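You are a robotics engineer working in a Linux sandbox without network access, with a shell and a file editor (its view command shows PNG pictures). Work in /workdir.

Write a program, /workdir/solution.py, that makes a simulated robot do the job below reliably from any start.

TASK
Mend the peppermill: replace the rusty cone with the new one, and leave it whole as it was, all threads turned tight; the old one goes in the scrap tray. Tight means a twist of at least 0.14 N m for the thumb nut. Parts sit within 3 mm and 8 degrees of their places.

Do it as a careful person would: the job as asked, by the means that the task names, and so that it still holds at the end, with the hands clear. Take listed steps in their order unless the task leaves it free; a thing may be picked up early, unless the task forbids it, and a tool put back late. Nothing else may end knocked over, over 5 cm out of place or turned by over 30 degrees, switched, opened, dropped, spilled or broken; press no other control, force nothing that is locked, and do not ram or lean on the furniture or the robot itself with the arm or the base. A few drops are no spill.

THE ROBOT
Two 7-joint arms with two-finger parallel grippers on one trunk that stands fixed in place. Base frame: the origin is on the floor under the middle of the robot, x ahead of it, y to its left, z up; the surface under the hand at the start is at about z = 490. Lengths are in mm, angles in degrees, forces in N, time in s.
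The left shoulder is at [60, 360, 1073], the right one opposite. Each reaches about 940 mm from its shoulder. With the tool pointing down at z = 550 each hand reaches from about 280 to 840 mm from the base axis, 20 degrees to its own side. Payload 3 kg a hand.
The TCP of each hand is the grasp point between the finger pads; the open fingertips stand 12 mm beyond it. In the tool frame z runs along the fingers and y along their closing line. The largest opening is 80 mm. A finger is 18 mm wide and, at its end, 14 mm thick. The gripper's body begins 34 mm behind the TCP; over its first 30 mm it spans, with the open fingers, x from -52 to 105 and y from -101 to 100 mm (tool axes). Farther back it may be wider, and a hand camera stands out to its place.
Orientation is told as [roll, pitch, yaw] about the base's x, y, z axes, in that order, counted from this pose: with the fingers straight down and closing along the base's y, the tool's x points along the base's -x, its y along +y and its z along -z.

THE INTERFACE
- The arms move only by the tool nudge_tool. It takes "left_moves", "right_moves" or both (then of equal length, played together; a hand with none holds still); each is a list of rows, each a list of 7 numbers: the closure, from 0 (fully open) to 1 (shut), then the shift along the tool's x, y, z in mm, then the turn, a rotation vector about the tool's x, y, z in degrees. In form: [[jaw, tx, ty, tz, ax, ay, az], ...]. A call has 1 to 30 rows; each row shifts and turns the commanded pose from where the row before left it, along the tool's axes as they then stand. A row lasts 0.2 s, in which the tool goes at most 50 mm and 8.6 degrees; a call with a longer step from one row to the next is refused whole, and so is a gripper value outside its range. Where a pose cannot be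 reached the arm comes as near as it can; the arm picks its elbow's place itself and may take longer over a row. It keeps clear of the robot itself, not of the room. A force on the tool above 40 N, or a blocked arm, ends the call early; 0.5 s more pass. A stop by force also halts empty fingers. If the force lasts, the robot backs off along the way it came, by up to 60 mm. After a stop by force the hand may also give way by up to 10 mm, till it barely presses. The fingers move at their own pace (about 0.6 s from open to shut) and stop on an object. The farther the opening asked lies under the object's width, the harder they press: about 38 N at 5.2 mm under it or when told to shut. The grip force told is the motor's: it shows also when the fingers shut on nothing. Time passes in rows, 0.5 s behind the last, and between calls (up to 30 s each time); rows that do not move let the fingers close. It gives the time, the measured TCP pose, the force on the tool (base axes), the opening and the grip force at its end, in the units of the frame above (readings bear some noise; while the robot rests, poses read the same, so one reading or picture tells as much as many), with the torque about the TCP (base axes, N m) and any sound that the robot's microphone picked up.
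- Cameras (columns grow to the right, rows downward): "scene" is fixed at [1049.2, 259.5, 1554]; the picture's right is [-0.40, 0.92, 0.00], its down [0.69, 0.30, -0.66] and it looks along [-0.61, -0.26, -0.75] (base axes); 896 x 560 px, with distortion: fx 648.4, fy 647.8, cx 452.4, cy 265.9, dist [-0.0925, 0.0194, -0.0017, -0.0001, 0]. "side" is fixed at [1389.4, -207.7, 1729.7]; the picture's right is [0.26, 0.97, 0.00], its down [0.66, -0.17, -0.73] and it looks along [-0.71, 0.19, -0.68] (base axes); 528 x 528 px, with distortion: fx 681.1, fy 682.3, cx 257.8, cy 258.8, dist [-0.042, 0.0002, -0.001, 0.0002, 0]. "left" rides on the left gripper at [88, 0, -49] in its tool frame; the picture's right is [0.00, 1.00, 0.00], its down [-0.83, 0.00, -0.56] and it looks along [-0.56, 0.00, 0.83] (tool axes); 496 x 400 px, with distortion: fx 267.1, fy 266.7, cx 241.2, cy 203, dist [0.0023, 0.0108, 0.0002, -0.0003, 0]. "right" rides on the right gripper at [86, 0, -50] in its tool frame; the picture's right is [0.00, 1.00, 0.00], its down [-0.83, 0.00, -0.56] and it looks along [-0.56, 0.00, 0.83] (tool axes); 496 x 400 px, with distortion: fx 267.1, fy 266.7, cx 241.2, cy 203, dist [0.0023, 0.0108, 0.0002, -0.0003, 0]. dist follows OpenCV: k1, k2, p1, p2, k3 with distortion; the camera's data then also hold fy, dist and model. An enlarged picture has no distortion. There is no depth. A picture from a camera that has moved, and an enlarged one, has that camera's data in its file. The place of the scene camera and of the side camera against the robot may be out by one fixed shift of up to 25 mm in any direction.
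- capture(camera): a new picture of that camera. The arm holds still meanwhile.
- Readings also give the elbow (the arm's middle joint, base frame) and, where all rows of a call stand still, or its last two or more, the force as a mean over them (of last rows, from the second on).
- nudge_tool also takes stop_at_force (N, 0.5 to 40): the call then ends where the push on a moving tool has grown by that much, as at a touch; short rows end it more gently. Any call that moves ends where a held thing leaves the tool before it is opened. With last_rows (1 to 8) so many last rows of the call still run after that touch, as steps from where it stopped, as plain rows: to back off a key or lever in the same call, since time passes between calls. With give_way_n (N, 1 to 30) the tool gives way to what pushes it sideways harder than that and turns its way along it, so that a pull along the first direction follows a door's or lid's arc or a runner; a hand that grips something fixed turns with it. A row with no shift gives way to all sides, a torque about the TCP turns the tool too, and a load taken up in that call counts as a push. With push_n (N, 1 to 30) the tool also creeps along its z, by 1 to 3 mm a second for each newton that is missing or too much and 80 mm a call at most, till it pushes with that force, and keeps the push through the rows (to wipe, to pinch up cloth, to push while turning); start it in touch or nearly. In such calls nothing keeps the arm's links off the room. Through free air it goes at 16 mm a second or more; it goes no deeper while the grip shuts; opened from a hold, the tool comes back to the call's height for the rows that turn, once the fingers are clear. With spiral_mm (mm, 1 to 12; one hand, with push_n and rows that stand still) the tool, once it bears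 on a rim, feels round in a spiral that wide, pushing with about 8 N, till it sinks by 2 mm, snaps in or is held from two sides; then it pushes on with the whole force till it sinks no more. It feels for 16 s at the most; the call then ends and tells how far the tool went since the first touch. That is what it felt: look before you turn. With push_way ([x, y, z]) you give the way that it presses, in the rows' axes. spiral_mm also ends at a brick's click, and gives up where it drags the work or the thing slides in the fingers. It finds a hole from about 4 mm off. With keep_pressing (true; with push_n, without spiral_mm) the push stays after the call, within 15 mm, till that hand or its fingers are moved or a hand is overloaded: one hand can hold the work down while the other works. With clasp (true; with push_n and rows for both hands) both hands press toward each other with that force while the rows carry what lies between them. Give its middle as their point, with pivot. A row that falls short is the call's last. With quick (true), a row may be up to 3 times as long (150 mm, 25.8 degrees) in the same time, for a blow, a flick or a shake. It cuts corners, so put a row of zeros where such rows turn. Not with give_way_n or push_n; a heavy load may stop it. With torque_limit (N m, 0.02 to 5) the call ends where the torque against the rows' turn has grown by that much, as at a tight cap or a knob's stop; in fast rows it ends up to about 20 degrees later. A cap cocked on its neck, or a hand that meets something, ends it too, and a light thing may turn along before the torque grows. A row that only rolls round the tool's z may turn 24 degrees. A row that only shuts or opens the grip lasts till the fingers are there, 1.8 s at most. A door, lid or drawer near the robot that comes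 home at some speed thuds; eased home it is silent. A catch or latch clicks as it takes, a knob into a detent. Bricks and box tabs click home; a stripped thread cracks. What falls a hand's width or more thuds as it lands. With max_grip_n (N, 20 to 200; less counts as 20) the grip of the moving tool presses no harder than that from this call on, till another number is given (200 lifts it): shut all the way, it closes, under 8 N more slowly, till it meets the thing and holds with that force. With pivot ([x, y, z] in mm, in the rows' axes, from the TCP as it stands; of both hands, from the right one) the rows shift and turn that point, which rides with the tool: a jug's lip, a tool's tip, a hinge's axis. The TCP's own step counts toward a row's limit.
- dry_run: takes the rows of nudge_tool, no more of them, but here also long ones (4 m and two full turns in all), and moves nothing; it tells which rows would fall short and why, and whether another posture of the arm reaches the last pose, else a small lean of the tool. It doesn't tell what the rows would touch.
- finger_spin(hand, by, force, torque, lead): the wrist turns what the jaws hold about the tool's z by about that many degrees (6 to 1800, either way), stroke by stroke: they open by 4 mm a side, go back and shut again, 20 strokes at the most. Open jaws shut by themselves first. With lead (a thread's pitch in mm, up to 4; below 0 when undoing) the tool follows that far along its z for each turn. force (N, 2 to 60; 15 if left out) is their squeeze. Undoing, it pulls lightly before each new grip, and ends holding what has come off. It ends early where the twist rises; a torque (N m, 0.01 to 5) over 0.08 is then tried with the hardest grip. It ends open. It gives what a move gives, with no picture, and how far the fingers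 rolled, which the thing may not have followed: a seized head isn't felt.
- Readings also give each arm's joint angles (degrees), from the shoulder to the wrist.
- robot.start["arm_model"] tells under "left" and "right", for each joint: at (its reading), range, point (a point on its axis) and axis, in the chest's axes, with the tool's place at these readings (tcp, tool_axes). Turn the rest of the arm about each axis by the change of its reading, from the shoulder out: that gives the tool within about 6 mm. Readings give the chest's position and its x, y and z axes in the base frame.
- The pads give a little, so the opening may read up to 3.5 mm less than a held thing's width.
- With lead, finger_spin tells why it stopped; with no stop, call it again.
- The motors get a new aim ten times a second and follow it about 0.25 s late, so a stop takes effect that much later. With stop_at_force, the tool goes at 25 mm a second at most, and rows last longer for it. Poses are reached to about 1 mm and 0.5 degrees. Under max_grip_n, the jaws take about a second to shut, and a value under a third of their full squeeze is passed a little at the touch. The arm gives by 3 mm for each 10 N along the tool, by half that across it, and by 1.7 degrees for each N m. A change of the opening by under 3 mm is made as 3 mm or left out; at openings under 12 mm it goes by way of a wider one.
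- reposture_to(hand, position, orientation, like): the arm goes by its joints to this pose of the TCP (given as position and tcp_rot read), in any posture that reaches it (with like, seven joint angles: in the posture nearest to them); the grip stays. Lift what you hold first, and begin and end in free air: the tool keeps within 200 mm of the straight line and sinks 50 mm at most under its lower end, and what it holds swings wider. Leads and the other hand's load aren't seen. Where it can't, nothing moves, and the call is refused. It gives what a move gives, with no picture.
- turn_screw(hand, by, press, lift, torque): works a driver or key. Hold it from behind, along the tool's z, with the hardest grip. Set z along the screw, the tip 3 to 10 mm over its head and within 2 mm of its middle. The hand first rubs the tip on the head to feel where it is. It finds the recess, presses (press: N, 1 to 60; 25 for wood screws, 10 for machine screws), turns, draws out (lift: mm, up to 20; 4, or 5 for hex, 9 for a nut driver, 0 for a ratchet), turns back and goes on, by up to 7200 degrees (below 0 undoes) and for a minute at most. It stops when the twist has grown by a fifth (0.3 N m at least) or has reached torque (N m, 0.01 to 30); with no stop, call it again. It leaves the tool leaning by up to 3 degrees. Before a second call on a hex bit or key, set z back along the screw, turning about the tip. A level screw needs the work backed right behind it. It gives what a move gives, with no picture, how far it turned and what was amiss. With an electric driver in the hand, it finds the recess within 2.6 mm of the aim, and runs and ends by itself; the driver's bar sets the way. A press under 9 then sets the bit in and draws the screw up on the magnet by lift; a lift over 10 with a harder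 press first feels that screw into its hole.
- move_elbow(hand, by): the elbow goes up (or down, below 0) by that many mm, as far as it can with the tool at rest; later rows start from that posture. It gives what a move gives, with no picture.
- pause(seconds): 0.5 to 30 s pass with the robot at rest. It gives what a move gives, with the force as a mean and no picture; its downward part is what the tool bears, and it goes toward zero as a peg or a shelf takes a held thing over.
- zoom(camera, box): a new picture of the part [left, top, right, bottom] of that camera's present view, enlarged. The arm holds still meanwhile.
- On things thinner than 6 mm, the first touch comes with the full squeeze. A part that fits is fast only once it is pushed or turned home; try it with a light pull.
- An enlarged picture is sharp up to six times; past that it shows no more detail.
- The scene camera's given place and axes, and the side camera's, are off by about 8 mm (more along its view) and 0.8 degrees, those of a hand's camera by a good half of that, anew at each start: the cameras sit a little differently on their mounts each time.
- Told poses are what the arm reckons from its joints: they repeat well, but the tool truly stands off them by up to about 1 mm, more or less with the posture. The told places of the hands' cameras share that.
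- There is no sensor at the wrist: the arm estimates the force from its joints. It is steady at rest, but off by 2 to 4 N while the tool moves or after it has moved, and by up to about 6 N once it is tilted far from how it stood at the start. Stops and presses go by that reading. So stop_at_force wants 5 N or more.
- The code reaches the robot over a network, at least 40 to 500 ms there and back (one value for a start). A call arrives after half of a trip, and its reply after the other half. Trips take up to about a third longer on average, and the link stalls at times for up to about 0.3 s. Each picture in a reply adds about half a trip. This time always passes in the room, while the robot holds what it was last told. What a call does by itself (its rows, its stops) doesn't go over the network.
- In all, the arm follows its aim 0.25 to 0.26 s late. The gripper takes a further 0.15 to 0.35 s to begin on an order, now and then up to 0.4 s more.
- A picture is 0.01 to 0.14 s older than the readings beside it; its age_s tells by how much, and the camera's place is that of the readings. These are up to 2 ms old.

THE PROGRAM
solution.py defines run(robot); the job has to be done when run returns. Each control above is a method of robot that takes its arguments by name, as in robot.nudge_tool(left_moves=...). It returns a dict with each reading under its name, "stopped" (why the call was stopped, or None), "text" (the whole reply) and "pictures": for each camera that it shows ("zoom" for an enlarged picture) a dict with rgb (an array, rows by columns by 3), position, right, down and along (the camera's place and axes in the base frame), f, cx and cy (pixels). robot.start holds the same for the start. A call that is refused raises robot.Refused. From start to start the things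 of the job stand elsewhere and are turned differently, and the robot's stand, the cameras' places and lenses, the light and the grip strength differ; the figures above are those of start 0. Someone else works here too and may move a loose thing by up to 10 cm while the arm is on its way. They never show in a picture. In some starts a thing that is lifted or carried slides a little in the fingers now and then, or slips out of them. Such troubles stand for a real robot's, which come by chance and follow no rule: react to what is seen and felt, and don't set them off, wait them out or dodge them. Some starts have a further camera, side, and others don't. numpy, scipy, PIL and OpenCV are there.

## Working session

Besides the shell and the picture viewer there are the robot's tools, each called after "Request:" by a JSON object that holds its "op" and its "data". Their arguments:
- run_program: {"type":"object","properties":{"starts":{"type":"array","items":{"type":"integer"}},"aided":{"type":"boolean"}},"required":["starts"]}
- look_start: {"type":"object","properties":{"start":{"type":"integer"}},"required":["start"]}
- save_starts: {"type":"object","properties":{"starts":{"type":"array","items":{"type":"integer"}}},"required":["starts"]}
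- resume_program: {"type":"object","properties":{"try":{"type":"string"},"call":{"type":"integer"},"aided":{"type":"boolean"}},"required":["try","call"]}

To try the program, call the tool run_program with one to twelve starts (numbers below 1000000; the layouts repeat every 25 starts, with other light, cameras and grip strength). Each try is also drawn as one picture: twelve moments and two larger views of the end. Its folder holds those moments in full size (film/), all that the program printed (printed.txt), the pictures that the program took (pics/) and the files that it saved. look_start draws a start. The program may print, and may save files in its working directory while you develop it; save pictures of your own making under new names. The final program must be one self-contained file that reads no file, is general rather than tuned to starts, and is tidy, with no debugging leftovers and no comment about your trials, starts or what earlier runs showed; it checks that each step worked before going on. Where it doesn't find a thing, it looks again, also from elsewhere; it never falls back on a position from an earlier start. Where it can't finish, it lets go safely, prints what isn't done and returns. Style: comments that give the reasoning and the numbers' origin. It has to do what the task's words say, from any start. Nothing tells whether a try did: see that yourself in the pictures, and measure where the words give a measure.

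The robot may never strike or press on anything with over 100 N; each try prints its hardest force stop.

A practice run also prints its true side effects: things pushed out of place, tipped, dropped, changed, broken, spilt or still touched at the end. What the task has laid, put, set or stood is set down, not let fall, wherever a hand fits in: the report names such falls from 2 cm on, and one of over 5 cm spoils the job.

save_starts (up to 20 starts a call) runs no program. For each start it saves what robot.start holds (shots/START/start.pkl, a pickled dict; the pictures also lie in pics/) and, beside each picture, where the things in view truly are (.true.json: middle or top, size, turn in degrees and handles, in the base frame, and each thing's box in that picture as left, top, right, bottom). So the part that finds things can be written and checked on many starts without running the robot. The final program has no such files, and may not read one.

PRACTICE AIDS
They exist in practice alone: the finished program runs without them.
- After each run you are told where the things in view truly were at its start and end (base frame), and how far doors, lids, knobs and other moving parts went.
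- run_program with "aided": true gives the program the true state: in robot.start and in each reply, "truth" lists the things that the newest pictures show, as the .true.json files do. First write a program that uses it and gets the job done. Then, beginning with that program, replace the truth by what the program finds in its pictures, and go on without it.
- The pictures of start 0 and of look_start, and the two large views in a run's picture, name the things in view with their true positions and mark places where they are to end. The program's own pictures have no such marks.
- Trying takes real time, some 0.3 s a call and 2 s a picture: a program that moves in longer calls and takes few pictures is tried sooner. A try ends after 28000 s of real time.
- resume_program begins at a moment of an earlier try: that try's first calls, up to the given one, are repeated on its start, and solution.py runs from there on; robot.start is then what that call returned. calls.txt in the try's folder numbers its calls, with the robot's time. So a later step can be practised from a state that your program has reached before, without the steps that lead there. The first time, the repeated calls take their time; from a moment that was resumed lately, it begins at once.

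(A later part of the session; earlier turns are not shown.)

```bash
cd /workdir; sed -n 1,330p src/f_job.py
```

```text
# ------------------------------------------------------------------------------------- handling

HOVER = 55.0     # the TCP's height over a grip for the last look
ROOM = 14.0      # how much wider than a part the fingers open to take it or let it go
STROKE = 300.0   # the last joint runs through 328 degrees


def opening_for(part, pose, grasp):
    return part.span(inv(grasp) @ pose)[1] + ROOM


class Handler(Bench):
    """Taking parts and putting them down. After a Setback each step goes on from what is so."""

    def __init__(self, robot):
        super().__init__(robot)
        self.other = Arm(robot, 'right')
        self.yaws = {}   # how each part sat on the spindle at first
        self.failed = []   # the grasps that were tried in vain since the last good one
        self.makeshift = False   # whether the present hold only serves to lay the part down

    def insist(self, step, *arguments):
        for _ in range(6):
            try:
                return step(*arguments)
            except Setback as setback:
                print(f'Trying again: {setback}.')
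        raise Failure('six attempts failed')

    # ----- choosing a grasp

    def grasps(self, part, pose, yaw=None):
        """Tool poses that hold an upright part, those nearest to this yaw of the tool first."""
        yaw = self.arm.coordinates(self.arm.aim)[3] if yaw is None else yaw
        for lean in (0, 10, -10, 20, -20) if part.shape is CONE else (0,):
            poses = [pose @ shift(z=part.grip) @ turn(z=skew) @ turn(y=lean) @ DOWN
                     for skew in part.skews]
            if part is not crank:
                poses.sort(key=lambda grasp: abs(self.arm.coordinates(grasp)[3] - yaw))
            yield from poses

    def over_spindle(self, part, grasp):
        """From a grasp of the seated part, the pose in which its foot is 5 mm over the tip."""
        return shift(z=SPINDLE_TIP + 5 - part.seat) @ grasp

    def seating(self, part, hold, exact=False):
        """The tool pose that seats a part held like this, turned as it was if that can be."""
        for yaw in sorted(range(0, 1 if exact else 360, part.period), key=lambda a: abs(wrap(a))):
            pose = self.mill @ shift(z=part.seat) @ turn(z=self.yaws[part] + yaw) @ inv(hold)
            if self.arm.reaches(pose) and self.arm.reaches(self.over_spindle(part, pose)):
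                return pose
        return None

    def fits(self, grasp, opening):
        """Whether the arm reaches a grasp and can come to it along the fingers."""
        return all(self.arm.reaches(pose) and self.clearance(pose, opening, load=False) > 0.3
                   for pose in (grasp @ shift(z=-back) for back in (0, 25, HOVER)))

    def feasible(self, part, pose, grasps):
        """Those of the grasps that the hand can take, and that are unlike the failed ones."""
        return (grasp for grasp in grasps
                if all(apart(grasp, old) > 10 or abs(grasp - old)[:3, :3].max() > 0.3
                       for old in self.failed)
                and part.clears(inv(grasp) @ pose)
                and self.fits(grasp, opening_for(part, pose, grasp)))

    def proper_grasp(self, part, pose):
        """A grasp of a standing part from which it is seated, if it can be as it sat; or None."""
        if tilt(pose) > LEVEL:
            return None
        # The nut is taken with the hand wound up for its first turn.
        wound = self.arm.middle_yaw(self.mill[:3, 3]) + STROKE / 2
        grasps = self.feasible(part, pose, self.grasps(part, pose, wound if part is nut else None))
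        if part in (bridge, wheel, crank):
            return min(grasps, default=None, key=lambda grasp: [
                self.seating(part, inv(grasp) @ pose, exact) is None for exact in (True, False)])
        return next(grasps, None)

    def makeshift_grasp(self, part, pose):
        """Any grasp across a shank or bar of a part that lies tilted or cramped; or None.

        The hand leans toward the part's top as far as there is room, which makes it easier to
        stand the part up. From 100 degrees between the two on, the right hand has to help anyway.
        """
        choices = []
        for point, skews in part.handles:
            for skew, lean in itertools.product(skews, range(-180, 180, 8)):
                grasp = pose @ shift(*point) @ turn(z=skew) @ turn(y=lean) @ DOWN
                slant = tilt(grasp @ DOWN)
                # Up to 9 mm higher the pads still bear on the point.
                choices += [(min(abs(lean), 100) + 0.3 * slant + rise, shift(z=rise) @ grasp)
                            for rise in (0, 3, 6, 9) if slant < 50]
        choices.sort(key=lambda choice: choice[0])
        return next(self.feasible(part, pose, (grasp for _, grasp in choices)), None)

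    # ----- taking

    def close_on(self, part, pose, grasp):
        """Come down around the part, shut the fingers and check that they hold it."""
        opening = self.arm.asked
        self.move(grasp @ shift(z=-28))
        if self.arm.feel(grasp, 7.0):
            self.move(grasp @ shift(z=-HOVER))
            raise Setback(f'the fingers met something at the {part.name}')
        self.arm.play([grasp] * 2)
        self.arm.grip(0.0)
        if abs(self.arm.opening - (opening - ROOM)) > 2.5:
            self.arm.grip(opening)
            self.move(grasp @ shift(z=-HOVER))
            raise Setback(f'the fingers did not close on the {part.name}')
        self.note_hold(part, pose)

    def note_hold(self, part, pose):
        self.stack.pop(part, None)
        self.loose.pop(part, None)
        self.held, self.hold, self.grip_width = part, inv(self.arm.pose) @ pose, self.arm.opening
        self.hold[1, 3] -= part.span(self.hold)[0]   # the pads draw it onto their middle plane
        self.failed, self.makeshift = [], False

    def take_off(self, part):
        """Lift a part off the spindle."""
        for _ in range(2):
            pose = self.place(part)
            grasp = next((g for g in self.grasps(part, pose) if self.arm.reaches(g)
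                          and self.arm.reaches(self.over_spindle(part, g))), None)
            if grasp is None:
                raise Failure(f'the {part.name} is out of reach')
            self.arm.asked = opening_for(part, pose, grasp)
            self.travel(self.arm.within_reach(shift(z=LOOK_HEIGHT - part.seat - part.grip) @ grasp))
            self.see_mill()
            if part is crank:
                self.see_crank()
            change = self.place(part) @ inv(pose)
            if abs(bearing(change[:3, 0])) < 10:
                break
        self.close_on(part, self.place(part), change @ grasp)
        self.heed(self.arm.feel(self.over_spindle(part, self.arm.aim), 10.0))

    def pick_up(self, part):
        """Take a part from where it lies, after a last look from close by."""
        for _ in range(6):
            just_found = part in self.lost
            if just_found:
                self.search(part, self.lost[part])
            pose = self.loose[part]
            proper = self.proper_grasp(part, pose)
            grasp = self.makeshift_grasp(part, pose) if proper is None else proper
            if grasp is None:
                raise Failure(f'the hand cannot get at the {part.name}')
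            self.arm.asked = opening_for(part, pose, grasp)
            self.travel(grasp @ shift(z=-HOVER))
            seen = self.see_close(part, pose, 12)
            if seen is None and not just_found:
                self.lost[part] = pose[:3, 3]
                continue
            # The mill may hide a part from here that the search has just seen from elsewhere.
            self.loose[part] = seen = pose if seen is None else seen
            if apart(seen, pose) < 4 and abs(bearing((seen @ inv(pose))[:3, 0])) < 5:
                self.failed.append(grasp)
                self.close_on(part, seen, seen @ inv(pose) @ grasp)
                self.makeshift = proper is None
                return self.heed(self.arm.feel(shift(z=25) @ self.arm.aim, 15.0))
        raise Setback(f'the {part.name} did not stay where it was seen')

    # ----- putting down

    def lower(self, goal, speed=10.0):
        """Go down till the load meets something. Returns how far over the goal that was."""
        stopped = self.arm.feel(shift(z=-6) @ goal, 6.0, speed)
        self.check_fingers()
        return self.arm.pose[2, 3] - goal[2, 3] if stopped else -math.inf

    def let_go(self):
        self.held = None
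        self.arm.grip(self.grip_width + ROOM)
        self.move(self.arm.within_reach(shift(z=HOVER) @ self.arm.aim, 0))

    def footing(self, part):
        """How the held part can meet a level top, as upright as the hand allows; or None.

        Set on the edge of its foot and let go, it rocks upright. A cone's weight lies 13 mm over a
        foot of 17 mm radius, so it does so from up to 51 degrees; the others are about as steady.
        """
        axis = np.cross(inv(self.hold)[:3, 2], [0, 0, -1])
        for lean in range(0, 40, 3):
            pose = turn(*(lean * axis / max(np.linalg.norm(axis), 1e-9)))
            pose = shift(z=-apply(pose, part.shape.points)[:, 2].min()) @ pose
            grasp = pose @ inv(self.hold)
            if tilt(grasp @ DOWN) < 48 and apply(grasp, PALM.points)[:, 2].min() > 2:
                return pose
        return None

    def free_place(self, part, footing):
        """Where to set the held part down like this, with room to take it again.

        Returns the tool's pose for that, and the pose in which the part will settle.
        """
        now = bearing((self.arm.aim @ self.hold @ inv(footing))[:3, 0])
        others = self.things(but=[BOARD])
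        for spot, swing in itertools.product(self.spots, (0, 45, -45, 90, -90, 135, -135, 180)):
            place = shift(*spot, self.table()) @ turn(z=now + swing)
            points, settled = apply(place @ footing, part.shape.points), place @ part.rest
            goal = place @ footing @ inv(self.hold)
            # If the part has slid up between the fingers, their tips meet the table first.
            tips = apply(goal, [(x, y, 12) for x in (-9, 9) for y in (-40, 40)])[:, 2].min()
            goal = shift(z=max(self.table() + 1 - tips, 0)) @ goal
            if (self.bare(points).min() > 25 and self.arm.slack(goal) > 40
                    and all(shape.gap(apply(inv(at), points)).min() > 50 for shape, at in others)
                    and self.fits(goal, self.grip_width + ROOM)
                    and self.clearance(shift(z=15) @ goal, 60, load=False) > 14
                    and next(self.feasible(part, settled, self.grasps(part, settled)), None)
                    is not None):
                return goal, settled
        raise Failure(f'there is no room for the {part.name}')

    def set_on_table(self, part):
        """Stand the held part on bare table near the mill."""
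        footing = self.footing(part)
        if footing is None:
            return self.turn_over(part)
        goal, settled = self.free_place(part, footing)
        # The last 50 mm are felt for, in case something has been put there.
        self.travel(shift(z=50) @ goal)
        stopped = self.arm.feel(shift(z=10) @ goal, 6.0)
        self.check_fingers()
        if stopped or abs(self.lower(goal)) > 5.9:
            self.spots = [spot for spot in self.spots if apart(shift(*spot), settled) > 40]
            self.move(shift(z=30) @ self.arm.aim)
            raise Setback(f'the {part.name} did not meet the table where it should')
        self.loose[part] = settled
        self.let_go()

    def unload(self):
        if self.held:
            self.set_on_table(self.held)

    def turn_over(self, part):
        """Pass a part that is held from below to the right hand, which stands it on the table."""
        left, right, home = self.arm, self.other, self.other.aim
        middle = np.array([self.mill[0, 3] - 200, 0, self.table() + 230])
        # The left hand swings inward till the part's top faces the right hand.
        yaw, lean = min(itertools.product((90, -90), range(0, 91, 5)),
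                        key=lambda a: (tool(middle, a[0], (-a[1], 0)) @ self.hold)[1, 2])
        self.travel(tool(middle, yaw))
        self.move(tool(middle, yaw, (-lean, 0)))
        self.renew_hold()
        pose = left.pose @ self.hold
        in_the_way = Shape(4.0, *finger_blocks(left.opening), *PALM.pieces)
        grasps = (pose @ shift(x, y, max(z, 11)) @ turn(z=skew) @ DOWN
                  for (x, y, z), skews in part.handles for skew in skews)
        grasp = max((g for g in grasps if right.reaches(g) and part.clears(inv(g) @ pose)),
                    key=lambda g: min(6, in_the_way.gap(apply(
                        inv(left.pose) @ g, hand_points(part.span(inv(g) @ pose)[1]))).min()),
                    default=None)
        if grasp is None:
            raise Failure(f'the right hand cannot get at the {part.name}')
        right.asked = opening_for(part, pose, grasp)
        try:
            if right.move(grasp @ shift(z=-120), grasp @ shift(z=-35)) or right.feel(grasp, 7.0):
                right.move(grasp @ shift(z=-120))
                raise Setback('the hands met')
            right.grip(0.0)
            self.held = None
            left.grip(self.grip_width + ROOM)
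            left.move(left.aim @ shift(z=-60), tool(middle + [0, 430, 100], 0))
            self.arm = right
            self.note_hold(part, pose)
            self.grip_width = part.span(self.hold)[1]
            self.move(tool(middle, right.coordinates(right.aim)[3]))
            self.insist(self.unload)
        finally:
            self.arm = left
            right.move(shift(z=max(middle[2] - right.aim[2, 3], 0)) @ right.aim, home)

    def renew_hold(self):
        """For laying a part down the reckoned hold will do, if the camera cannot make it out."""
        with contextlib.suppress(Setback):
            self.see_hold()


# ------------------------------------------------------------------------------------------ job

TIGHT = 0.14   # N m


class Mender(Handler):
    """The steps of the job."""

    def __init__(self, robot):
        super().__init__(robot)
        self.home = self.arm.aim
        self.idle_torques = []   # what the arm reads about the spindle with nothing in its fingers

    def take_stock(self):
        """Note how bridge and crank stand, and find the board, the tray and the new cone."""
        self.stack = {part: shift(z=part.seat) for part in (old_cone, wheel, nut)}
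        _, pose = self.see_on_spindle(self.see_mill(), bridge, (0, 90), [0])
        self.mill = self.mill @ turn(z=90 * round(bearing(pose[:3, 0]) / 90))
        self.stack[bridge] = shift(z=bridge.seat)
        self.see_crank()
        self.yaws = {part: bearing(pose[:3, 0]) for part, pose in self.stack.items()}
        self.survey()
        self.search(tray, self.mill[:3, 3] + [0, -150, 0])
        self.search(new_cone, self.mill[:3, 3] + [0, 150, 0])

    def take(self, part):
        """Get a part into the fingers, upright, from wherever it is."""
        for _ in range(6):
            if part in self.lost:
                self.find_lost(part)
            if part in self.loose:
                self.pick_up(part)
            elif part is nut and part in self.stack:
                self.unscrew()
            elif part in self.stack:
                self.take_off(part)
            if not self.makeshift and tilt(self.hold @ DOWN) < 25:
                return
            self.renew_hold()
            self.set_on_table(part)
        raise Failure(f'the {part.name} cannot be set upright')

    def park(self, part):
        self.take(part)
        self.renew_hold()
        self.set_on_table(part)

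    def scrap(self):
```

```bash
cd /workdir; sed -n 331,640p src/f_job.py; cat dev/debug.py dev/p3.py dev/p4.py; cat dev/rec.sh dev/lg.sh dev/sub.py dev/vt.py
```

```text
        """Stand the rusty cone in the tray."""
        try:
            self.take(old_cone)
        except Failure:
            if old_cone in self.loose and self.over_tray(apply(self.loose[old_cone], CONE.middle)):
                return   # it has slipped into the tray, to where the hand does not fit in
            raise
        for _ in range(4):
            if tray in self.lost:
                self.search(tray, self.lost[tray])
            self.travel(self.arm.within_reach(shift(z=90) @ self.tray_goal(), 0))
            seen = self.see_close(tray, self.loose[tray], 15)
            if seen is not None:
                self.loose[tray] = seen
                self.see_hold()
                return self.set_in_tray()
            self.search(tray, self.loose[tray][:3, 3])
        raise Setback('the tray did not stay where it was seen')

    def set_in_tray(self):
        goal = self.tray_goal()
        self.travel(shift(z=30) @ goal)
        stopped = self.arm.feel(shift(z=10) @ goal, 6.0)
        self.check_fingers()
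        if stopped or abs(self.lower(goal)) > 5.9:
            self.move(shift(z=40) @ self.arm.aim)
            raise Setback('the rusty cone did not meet the floor of the tray')
        pose = shift(*(self.arm.pose @ self.hold)[:2, 3], self.loose[tray][2, 3] + TRAY_FLOOR)
        self.let_go()
        seen = self.see_close(old_cone, pose, 12)
        if seen is None:
            self.lost[old_cone] = pose[:3, 3]
            raise Setback('the rusty cone was not seen in the tray')
        self.loose[old_cone] = seen

    def tray_goal(self):
        """The tool pose that stands the held cone in the tray, as near its middle as can be."""
        middle = self.loose[tray] @ shift(z=TRAY_FLOOR)
        outward = bearing(middle[:3, 3] - self.arm.shoulder)
        now = bearing((self.arm.aim @ self.hold)[:3, 0])
        # The floor of 83 x 103 mm leaves the skirt 25 and 35 mm to each side.
        places = list(itertools.product((0, 15, -15), (0, 25, -25)))
        for lean, place in itertools.product((0, 8, 16), places):
            foot = apply(middle, [*place, 16.7 * math.sin(math.radians(lean))])
            for way, swing in itertools.product((0, 40, -40) if lean else (0,),
                                                sorted(range(-180, 180, 20), key=abs)):
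                goal = (shift(*foot) @ turn(z=outward + way) @ turn(y=-lean)
                        @ turn(z=now + swing - outward - way) @ inv(self.hold))
                if self.arm.slack(goal) > 8 and self.fits(goal, self.grip_width + ROOM):
                    return goal
        raise Failure('the hand cannot get at the tray')

    def put_on(self, part):
        """Thread a part onto the spindle and lower it to its seat."""
        self.take(part)
        if part is new_cone:   # it is round, so it goes in turned as it is
            self.yaws[part] = bearing((inv(self.mill) @ self.arm.aim @ self.hold)[:3, 0])
        over = self.over_spindle(part, self.aim_at_seat(part))
        self.travel(self.arm.within_reach(shift(z=8) @ over, 0))
        self.see_mill()
        self.see_hold()
        goal = self.aim_at_seat(part)
        over = self.over_spindle(part, goal)
        self.move(over)
        self.arm.play([self.arm.aim] * 3)
        # The arm is good to a millimetre and a bore has 0.3 mm of play. The chamfers make up the
        # rest: the arm gives 1 mm sideways to 7 N, which takes about twice that push on them.
        stopped = self.arm.feel(shift(z=-13) @ over, 14.0, 10.0)
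        stopped = stopped or self.arm.feel(shift(z=5) @ goal, 9.0)
        self.check_fingers()
        rise = self.arm.pose[2, 3] - goal[2, 3] if stopped else self.lower(goal)
        if rise > 2.5 or rise < -6:
            self.heed(self.arm.feel(over, 10.0))
            raise Setback(f'the {part.name} did not go down to its seat')
        yaw = bearing((inv(self.mill) @ goal @ self.hold)[:3, 0])
        self.stack[part] = shift(z=part.seat) @ turn(z=yaw)
        self.let_go()

    def aim_at_seat(self, part):
        goal = self.seating(part, self.hold)
        if goal is None:
            raise Failure(f'the {part.name} cannot be brought to its seat')
        return goal

    # ----- the nut

    def around_nut(self, rise, swing):
        """The tool on the spindle's axis, swung from the middle of the last joint's range."""
        point = self.mill[:3, 3] + [0, 0, nut.seat + nut.grip + rise]
        return tool(point, self.arm.middle_yaw(point) + swing)

    def roll(self, angle, rise=0.0, **options):
        """Turn the hand about its own axis, rising evenly; above zero undoes the nut."""
        count = max(math.ceil(abs(angle) / 23), 1)
        return self.arm.play([shift(z=rise * share) @ self.arm.aim @ turn(z=-angle * share)
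                              for share in np.arange(1, count + 1) / count], **options)

    def twist(self, angle, extra=0.0):
        """Turn the nut, following its thread. A jam ends the turn before it can drag the mill."""
        lead = angle / 360 * PITCH
        self.stack[nut] = shift(z=lead) @ self.stack[nut]
        return self.roll(angle, lead + extra, torque_limit=0.45 if angle > 0 else 0.3)

    def grip_nut(self, swing):
        """Wind the open hand to swing, renew the nut's rise, and shut the fingers on it."""
        self.arm.grip(NUT_WIDTH + ROOM)
        if apart(self.arm.aim, self.mill) > 3 or self.arm.aim[2, 3] > self.place(nut)[2, 3] + 30:
            self.travel(self.arm.within_reach(self.around_nut(70, swing)))
            self.see_mill()
            self.move(self.around_nut(30, swing))
            self.heed(self.arm.feel(self.around_nut(self.rise(), swing), 7.0))
        else:
            self.heed(self.roll(self.arm.coordinates(self.around_nut(0, swing))[3]
                                - self.arm.coordinates(self.arm.aim)[3]))
        self.move(self.around_nut(self.rise(), swing))
        self.idle_torques.append(self.arm.torque[2])
        self.move(self.around_nut(self.see_nut(), swing))
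        self.idle_torques.append(self.arm.torque[2])
        self.arm.grip(0.0)
        if abs(self.arm.opening - NUT_WIDTH) > 2.5:
            self.arm.grip(NUT_WIDTH + ROOM)
            raise Setback('the fingers did not close on the thumb nut')

    def unscrew(self):
        """Undo the nut stroke by stroke, and lift it off as soon as a light pull finds it free."""
        for _ in range(16):
            self.grip_nut(-STROKE / 2)
            hold = inv(self.arm.pose) @ self.place(nut)
            # Near the thread's end the hand runs ahead of it, to keep the free nut off the tip.
            ahead = 0.8 if self.rise() > THREAD - 2.5 else 0.0
            self.twist(STROKE, ahead)
            low = self.arm.aim
            if ahead and not self.arm.feel(shift(z=8) @ low, 6.0, 10.0):
                self.note_hold(nut, self.arm.pose @ hold)
                self.grip_width = NUT_WIDTH
                self.check_fingers()
                self.move(self.arm.within_reach(shift(z=5) @ self.arm.aim, 0))
                return
            if ahead:
                self.move(shift(z=-ahead) @ low)
        raise Failure('the thumb nut does not come off')

    def start_nut(self):
        """Set the nut on the spindle's tip and give it its first turn."""
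        self.take(nut)
        self.travel(self.arm.within_reach(self.around_nut(25, STROKE / 2), 0))
        self.see_mill()
        self.see_hold()
        turned = self.around_nut(0, STROKE / 2) @ self.hold
        axis = shift(*self.mill[:3, 3]) @ shift(z=SPINDLE_TIP) @ turn(z=bearing(turned[:3, 0]))
        goal = axis @ inv(self.hold)
        self.move(shift(z=5) @ goal)
        self.arm.play([self.arm.aim] * 3)
        if abs(self.lower(goal)) > 4:
            self.move(shift(z=20) @ goal)
            raise Setback('the thumb nut did not meet the spindle')
        # Another millimetre keeps it pressed on the tip with about 3 N.
        axis[2, 3] += self.arm.aim[2, 3] - goal[2, 3] - 1.0
        self.arm.play([axis @ shift(z=-angle / 360 * PITCH) @ turn(z=-angle) @ inv(self.hold)
                       for angle in np.linspace(0, STROKE, 39)[1:]], torque_limit=0.3)
        self.check_fingers()
        self.held, self.stack[nut] = None, shift(z=nut.seat + THREAD - 1)

    def screw_down(self):
        """Run the nut down to a third of a turn short of its seat."""
        if nut in self.lost:
            self.find_lost(nut)
        if nut not in self.stack:
            self.start_nut()
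        for _ in range(14):
            self.grip_nut(STROKE / 2)
            left = self.rise() / PITCH * 360
            if left < 170:
                break
            # As long as the thread may not have caught, the hand presses lightly.
            press = 1.0 if self.rise() > THREAD - 0.7 else 0.0
            if self.twist(-min(STROKE, left - 120), -press) and self.rise() < PITCH:
                break
        else:
            raise Failure('the thumb nut does not run down its thread')
        self.arm.grip(NUT_WIDTH + ROOM)

    def tighten(self):
        """Turn the nut on in small steps till the pads slip on it.

        They do so at 0.2 to 0.35 N m, which is tight and overdoes nothing. One reading is good to
        0.08 N m, hence the mean of eight, taken against the readings with open fingers.
        """
        self.grip_nut(STROKE / 2)
        # Pressed down by 2 mm, about 7 N, the mill holds more twist before it turns along.
        self.move(shift(z=-2) @ self.arm.aim)
        torques, yaw = [0.0] * 7, bearing(self.mill[:3, 0])
        for _ in range(int(STROKE / 10)):
            self.heed(self.roll(-10, -0.1))
            torques.append(self.arm.torque[2] - np.mean(self.idle_torques))
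            if torques[-1] > TIGHT / 2:
                self.see_mill()
            # The mill turns along only from 0.3 N m on, so that tells as much.
            dragged = wrap(yaw - bearing(self.mill[:3, 0])) > 6
            tight = dragged or np.mean(torques[-8:]) > 1.15 * TIGHT
            if tight:
                break
        self.arm.grip(NUT_WIDTH + ROOM)
        self.move(shift(z=40) @ self.arm.aim)
        if not tight:
            raise Setback('the thumb nut is not tight')

    def crank_offset(self):
        """Look at the mill from above. Returns how far the crank is turned from how it was."""
        self.travel(self.vantage(self.mill[:3, 3], LOOK_HEIGHT + 15))
        self.see_mill()
        self.see_crank()
        return wrap(bearing(self.stack[crank][:3, 0]) - self.yaws[crank])

    def set_crank(self):
        """Nudge the crank back to how it was, with the fingers astride its arm."""
        for _ in range(3):
            offset = self.crank_offset()
            if abs(offset) < 2.5:
                return
            path = [self.mill @ turn(z=self.yaws[crank] + a) @ shift(35, 0, crank.seat + 14)
                    for a in np.linspace(offset, 0, 2 + int(abs(offset) / 4))]
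            # Leaning the hand 6 degrees gains 20 mm of reach.
            choices = [[pose @ turn(x=lean) @ turn(z=swing) @ DOWN for pose in path]
                       for lean in (0, 6, -6) for swing in (0, 180)]
            poses = next((poses for poses in choices if all(map(self.arm.reaches, poses))), None)
            if poses is None:
                return
            self.arm.asked = 28.0
            self.move(self.arm.within_reach(shift(z=60) @ poses[0], 0), shift(z=20) @ poses[0])
            self.heed(self.arm.feel(poses[0], 7.0))
            self.arm.grip(14.5)   # the arm is 12.7 mm wide
            self.heed(self.arm.play(poses + poses[-1:] * 2))
            self.arm.grip(28.0)
            self.move(self.arm.within_reach(shift(z=60) @ self.arm.aim, 0))

    def fasten(self):
        """Screw the nut on tight, with the crank where it was.

        The nut may take the crank along as it seats. The crank still turns under the tight nut,
        so it is then turned back, and the nut is tried once more.
        """
        self.insist(self.screw_down)
        for _ in range(3):
            self.insist(self.tighten)
            if abs(self.insist(self.crank_offset)) < 4:
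                return
            self.insist(self.set_crank)
        raise Failure('the crank does not stay in its place')

    # ----- the whole

    def plan(self):
        """The steps in their order, each as its wording, its method and the method's arguments."""
        return [('find the mill', self.calibrate),
                ('find the tray and the new cone', self.take_stock),
                *((f'take off the {part.name}', self.park, part)
                  for part in (nut, crank, wheel, bridge)),
                ('put the rusty cone in the tray', self.scrap),
                *((f'put on the {part.name}', self.put_on, part)
                  for part in (new_cone, bridge, wheel, crank)),
                ('screw the thumb nut on tight', self.fasten)]

    def withdraw(self):
        """Lay down what is still held, and take the open hand up and back to where it began."""
        with contextlib.suppress(Failure):
            self.insist(self.unload)
        if self.held:   # there is no free place, so it is set on whatever is below
            self.arm.feel(shift(z=self.table() - self.arm.aim[2, 3]) @ self.arm.aim)
        self.arm.grip(min(self.arm.opening + ROOM, 80.0))
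        rise = max(self.home[2, 3] - self.arm.aim[2, 3], 0)
        self.arm.move(shift(z=min(rise, HOVER)) @ self.arm.aim,
                      self.arm.within_reach(shift(z=rise) @ self.arm.aim), self.home)


def run(robot):
    mender = Mender(robot)
    steps = mender.plan()
    try:
        mender.other.move(shift(-100, -230, 0) @ mender.other.aim)   # out of the left arm's way
        while steps:
            mender.insist(*steps[0][1:])
            del steps[0]
        print('The mill is mended.')
    except (Failure, robot.Refused) as reason:
        print(f'Stopped: {reason}. Not done: {", ".join(step[0] for step in steps)}.')
    with contextlib.suppress(robot.Refused):
        mender.withdraw()


# =========================================================================== dev logging
import pickle, time as _time
np.set_printoptions(suppress=True, precision=2, linewidth=200)
import resource
T0 = _time.time(); PK = open('log.pkl', 'wb'); STATE = dict(t=0.0, calls=0, truth={})
NAMES = {id(MILL): 'MILL', id(TRAY): 'TRAY', id(CONE): 'CONE', id(BRIDGE): 'BRIDGE', id(WHEEL): 'WHEEL', id(CRANK): 'CRANK', id(NUT): 'NUT', id(BOARD): 'BOARD'}
def _p(p): return '[%.2f %.2f %.2f y%.1f t%.1f]' % (*p[:3, 3], bearing(p[:3, 0]), tilt(p))
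OUT = open('log.txt', 'w')
def say(*a): print('%d|%.0f' % (STATE['calls'], STATE['t']), *a, file=OUT, flush=True)
class Spy:
    def __init__(s, robot): s.r = robot; s.start = robot.start; s.Refused = robot.Refused
    def __getattr__(s, k):
        f = getattr(s.r, k)
        def call(**kw):
            if _time.time() - T0 > STATE.get('limit', 2400): raise RuntimeError('watchdog')
            r = f(**kw); STATE['calls'] += 1; STATE['t'] = r.get('time_s', STATE['t']); STATE['reply'] = r
            for o in r.get('truth') or []:
                if isinstance(o, dict) and 'centre' in o: STATE['truth'][o['name']] = o
            if k == 'nudge_tool':
                extra = [l for l in r['text'].split('\n') if not l.startswith(('left_', 'right_', 'chest', 'time_s', 'left joints', 'right joints', 'stops so far'))]; extra = [l.replace('the force on the tool changed by as much as was asked; the commanded pose now lies on the row\'s line, as far along as the tool got', 'TOUCH') for l in extra]
                rows = kw.get('left_moves') or kw.get('right_moves')
                h = 'left' if 'left_moves' in kw else 'right'
                say((' N%d' if h == 'left' else ' R%d') % len(rows), {a: b for a, b in kw.items() if not a.endswith('moves')} or '', r[h + '_position'], r[h + '_tcp_rot'], 'F', r[h + '_wrist_force'], 'Tz', r[h + '_wrist_torque'][2], 'o', r[h + '_opening'], r[h + '_gripper_force'], extra or '')
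            return r
        return call
_vinit = View.__init__
def _vi(s, picture, error=np.eye(4)):
    _vinit(s, picture, error); s.picture, s.error, s.call = picture, error, STATE['calls']
View.__init__ = _vi
def record(tag, view, shape, pose, share, **kw):
    pic = None
    if STATE.get('lastview') != view.call: pic = dict(view.picture); pic['rgb'] = cv2.imencode('.png', pic['rgb'])[1]
    STATE['lastview'] = view.call
    b = STATE.get('bench')
    pickle.dump(dict(tag=tag, call=view.call, pic=pic, error=view.error, shape=NAMES.get(id(shape), 'PADS'), pose=pose, share=share,
                    screens=[(NAMES.get(id(s), 'FINGERS'), p) for s, p in view.screens], tool=b.arm.pose.copy(), opening=b.arm.opening, truth=dict(STATE['truth']), mill=b.mill, board=b.board, **kw), PK); PK.flush()
_locate = locate
def locate(view, shape, poses, *a, **kw):
    import sys
    t = _time.time(); share, pose = _locate(view, shape, poses, *a, **kw); who = sys._getframe(1).f_code.co_name
    say('SEE', who, NAMES.get(id(shape), 'PADS'), '%.2f' % share, _p(pose), '%.1fs' % (_time.time() - t)); record(who, view, shape, pose, share)
    return share, pose
_binit = Bench.__init__
def _bi(s, robot): _binit(s, robot); STATE['bench'] = s
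Bench.__init__ = _bi
_sinit = Setback.__init__
def _si(s, *a): _sinit(s, *a); say('SETBACK', *a)
Setback.__init__ = _si
_amove = Arm.move
def _am(s, *g):
    r = _amove(s, *g); d = inv(g[-1]) @ s.pose
    if np.linalg.norm(d[:3, 3]) > 0.7 or tilt(d) > 0.4: say('RESID', d[:3, 3], round(tilt(d), 2))
    return r
Arm.move = _am
def wrapped(fn):
    def run(robot):
        import traceback
        try: fn(Spy(robot))
        except Exception: say(traceback.format_exc()); print('EXC', traceback.format_exc().strip().split('\n')[-1][-200:])
        finally: say('END rss', resource.getrusage(0).ru_maxrss // 1024, 'cpu %.0f' % _time.process_time(), 'real %.0f' % (_time.time() - T0))
    return run
_see_hold = Bench.see_hold
def _sh(s):
    h = s.hold.copy(); _see_hold(s); f = lambda h: np.r_[apply(h, [0, 0, s.held.grip]), Rotation.from_matrix((h @ DOWN)[:3, :3]).as_euler('zyx', degrees=True)]
    say('HOLD', s.held.name, f(h), '->', f(s.hold))
Bench.see_hold = _sh
_refine = refine
def refine(view, shape, pose, *a, **kw):
    import sys
    share, p = _refine(view, shape, pose, *a, **kw); who = sys._getframe(1).f_code.co_name
    if who == 'see_hold': say('SEE tight', NAMES.get(id(shape)), '%.2f' % share, _p(p)); record('tight', view, shape, p, share)
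    return share, p
_insist = Handler.insist
def _in(s, step, *a):
    say('STEP', step.__name__, *[getattr(x, 'name', x) for x in a]); return _insist(s, step, *a)
Handler.insist = _in
_lower = Handler.lower
def _lo(s, *a, **k):
    r = _lower(s, *a, **k); say('CONTACT %.2f' % r); return r
Handler.lower = _lo
_cal = Bench.calibrate
def _ca(b):
    _cal(b); say('CAL', b.error[:3, 3], Rotation.from_matrix(b.error[:3, :3]).as_rotvec(degrees=True), _p(b.mill))
Bench.calibrate = _ca

_finit = Failure.__init__
def _fi(s, *a): _finit(s, *a); say('FAILURE', *a)
Failure.__init__ = _fi
for _n in ('set_on_table', 'turn_over', 'pick_up', 'find_lost', 'search'):
    def _w(f, n=_n):
        def g(s, *a, **k):
            say('DO', n, *[getattr(x, 'name', '') for x in a[:1]]); return f(s, *a, **k)
        g.__name__ = n
        return g
    _c = Handler if _n in Handler.__dict__ else Bench
    setattr(_c, _n, _w(getattr(_c, _n)))
def _truth(part): return STATE['truth'].get(part.name) or STATE['truth'].get('mill ' + part.name) or {}
def _vs(part, pose):
    t = _truth(part)
    return 'truth %s tilt %s off %s' % (t.get('centre'), t.get('tilt'), (apply(pose, part.shape.middle) - t['centre']).round(1)) if t else 'no truth'
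_close = Handler.close_on
def _cl(s, part, pose, grasp):
    say('GRASP', part.name, _p(pose), 'tool', s.arm.coordinates(grasp), 'askew %.0f' % tilt(inv(grasp) @ pose @ DOWN), _vs(part, pose)); return _close(s, part, pose, grasp)
Handler.close_on = _cl
_sweep = sweep
def sweep(view, thing, point, half):
    r = _sweep(view, thing, point, half); record('sweep', view, thing.shape, r[0], 0.0, point=point, half=half, thing=thing.name); return r
_lying = Bench.see_lying
def _ly(s, thing, point):
    t = _time.time(); score, pose = _lying(s, thing, point)
    say('LYING', thing.name, 'at', point.round(0), 'score %.2f' % score, _p(pose), 'gap %.1f' % s.gap(apply(pose, thing.shape.points)), _vs(thing, pose), '%.0fs' % (_time.time() - t)); return score, pose
Bench.see_lying = _ly
_clues = Bench.clues
def _clu(s, thing, middle):
    look = s.look
    def spy(*a, **k):
        v = look(*a, **k); record('wide', v, thing.shape, shift(*middle), 0.0, thing=thing.name); return v
    s.look = spy
    try: return _clues(s, thing, middle)
    finally: del s.look
Bench.clues = _clu
_footing = Handler.footing
def _fo(s, part):
    r = _footing(s, part); say('FOOTING', None if r is None else round(tilt(r))); return r
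Handler.footing = _fo
for _n in ('proper_grasp', 'makeshift_grasp', 'free_place'):
    def _w(f, n=_n):
        def g(s, *a):
            t = _time.time(); r = f(s, *a)
            if _time.time() - t > 3 or r is None: say('PLAN', n, 'none' if r is None else 'ok', '%.1f' % (_time.time() - t))
            return r
        return g
    setattr(Handler, _n, _w(getattr(Handler, _n)))
run = wrapped(run)

# ---- dev fault injection: open the fingers at a random row of a carry
import random
INJ = dict(n=0, max=4, p=0.4, rng=None, on=False)
_travel = Bench.travel
def _tr(s, goal):
    if INJ['rng'] is None: INJ['rng'] = random.Random(int(s.home[0, 3] * 100) + SEED)
    INJ['on'] = bool(s.held) and INJ['n'] < INJ['max'] and np.linalg.norm(goal[:3, 3] - s.arm.aim[:3, 3]) > 120 and INJ['rng'].random() < INJ['p'] and s.arm.side == 'left' and not s.makeshift
    try: return _travel(s, goal)
    finally: INJ['on'] = False
Bench.travel = _tr
_play = Arm.play
def _pl(s, poses, **o):
    if not INJ['on']: return _play(s, poses, **o)
    INJ['on'] = False; INJ['n'] += 1
    k = INJ['rng'].randrange(0, min(len(poses), 27) - 2); rows = []
    for i, pose in enumerate(poses[:k + 3]):
        step = inv(s.aim) @ pose; s.aim = pose
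        rows.append([1.0 if i < k else 1 - (s.opening + 10) / 80, *step[:3, 3].tolist(), *Rotation.from_matrix(step[:3, :3]).as_rotvec(degrees=True).tolist()])
    say('INJECT', STATE['bench'].held.name, k, 'of', len(poses), 'at', poses[min(k + 1, len(poses) - 1)][:3, 3] - STATE['bench'].mill[:3, 3])
    s.read(s.robot.nudge_tool(left_moves=rows)); s.read(s.robot.nudge_tool(left_moves=[[1, 0, 0, 0, 0, 0, 0]]))
    return 'injected'
Arm.play = _pl
SEED = 1
#!/bin/bash
for d in runs/$1; do echo "== $d"; grep -h "INJECT\|LYING\|SETBACK\|FAILURE\|PLAN\|FOOTING [^0]\|turn_over\|END\|Traceback\|GRASP.*askew [1-9]\|GRASP.* t[1-9][0-9]" $d/log.txt | sed -e 's/\([0-9][0-9]\)\.[0-9][0-9]\([] ]\)/\1\2/g; s/  */ /g; s/\.0,/,/g; s/\.0\]/]/g; s/score 0 /score 0 /' | cut -c1-${2:-200}; done
#!/bin/bash
# lg.sh run from to [grep -v pattern]
awk -F'|' -v a=$2 -v b=$3 '$1+0>=a && $1+0<=b' /workdir/runs/$1/log.txt | grep -v "${4:-RESID}" | sed -e "s/{'stop_at_force': \([0-9.]*\)}/sf\1/; s/'stopped in row \([0-9]*\) (left hand): TOUCH'/TOUCH\1/; s/, / /g; s/ [0-9.]*s$//" | cut -c1-${5:-170}
import glob
def _find(a):
    hits = [f for f in sorted(glob.glob('/workdir/src/*.py')) for _ in range(open(f).read().count(a))]
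    if len(hits) != 1: print('!!! NOT APPLIED', len(hits), repr(a[:90])); return None
    return hits[0]
def sub(a, b):
    f = _find(a)
    if f: s = open(f).read(); open(f, 'w').write(s.replace(a, b))
def between(a, b, new):
    f = _find(a)
    if f:
        s = open(f).read(); i = s.index(a); j = s.find(b, i + 1) if b else len(s)
        if j < 0: print('!!! NO END', repr(b)); return
        open(f, 'w').write(s[:i] + new + s[j:])
import sys, json, glob, pickle, time
exec(''.join(open(f'/workdir/src/{n}.py').read() for n in ('a_geometry', 'b_models', 'b2_parts', 'c_vision', 'd_arm', 'e_eyes')))
np.set_printoptions(suppress=True, precision=2, linewidth=170)
def loadpic(run, n):
    f = glob.glob(f'/workdir/runs/{run}/pics/{n:03d}_*.png')[0]; j = json.load(open(f[:-4] + '.json'))
    j = j.get('camera', j) if not 'position' in j else j
    j['rgb'] = cv2.imread(f)[:, :, ::-1]; return j
def draw(view, items, label=''):
    im = view.rgb[:, :, ::-1].copy()
    for shape, pose in items:
        P, uv, n = view.outline(shape, inv(view.pose) @ pose)
        if not len(P): continue
        s = view.scale(apply(pose, shape.middle)); tol = 2 * max(0.15 * s, .5)
        off, w = view.edges_near(uv, n, max(.4 * s, 1.6))
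        for u, o, ww in zip(uv, off, w):
            cv2.circle(im, tuple(np.round(u * 8).astype(int).clip(-9999, 9999).tolist()), 9, (0, 255, 0) if ww > .4 and abs(o) < tol else (0, 0, 255), -1, cv2.LINE_AA, 3)
    cv2.putText(im, label, (4, 16), 0, .5, (255, 0, 255), 2)
    return im
def sheet(ims, cols, f='/tmp/m.png', w=496, h=400):
    out = []
    for im in ims:
        s = min(w / im.shape[1], h / im.shape[0]); im = cv2.resize(im, None, fx=s, fy=s, interpolation=cv2.INTER_AREA) if abs(s - 1) > .02 else im
        c = np.zeros((h, w, 3), np.uint8); c[:im.shape[0], :im.shape[1]] = im[:h, :w]; out.append(c)
    while len(out) % cols: out.append(out[0] * 0)
    cv2.imwrite(f, np.vstack([np.hstack(out[i:i + cols]) for i in range(0, len(out), cols)]))
def ypr(p): return np.r_[p[:3, 3], bearing(p[:3, 0]), tilt(p)]
def load(run):
    f = open(f'/workdir/runs/{run}/log.pkl', 'rb'); L = []
    while True:
        try: e = pickle.load(f)
        except Exception: return L
        if isinstance(e, list): return e
        if e['pic'] is None: e['pic'] = L[-1]['pic']
        L.append(e)
def mkview(e, screens=True):
    pic = dict(e['pic']); pic['rgb'] = cv2.imdecode(pic['rgb'], 1); v = View(pic, e['error'])
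    if screens: v.screens = [(Shape(4.0, *finger_blocks(e['opening'])) if n == 'FINGERS' else globals()[n], p) for n, p in e['screens']]
    return v
def multifit(V, shape, pose, spread, reaches=(3, 2, 1.5, 1, .6, .4)):
    x, s = fit([(v, shape) for v in V], lambda x: [inv(v.pose) @ varied(pose, x) for v in V], spread, reaches)
    return s, varied(pose, x)
def drops(pattern):
    out = []
    for d in sorted(glob.glob(f'/workdir/runs/{pattern}')):
        f = open(d + '/drops.pkl', 'rb')
        while True:
            try: e = pickle.load(f)
            except Exception: break
            e['run'] = d.split('/')[-1]; out.append(e)
    return out
```

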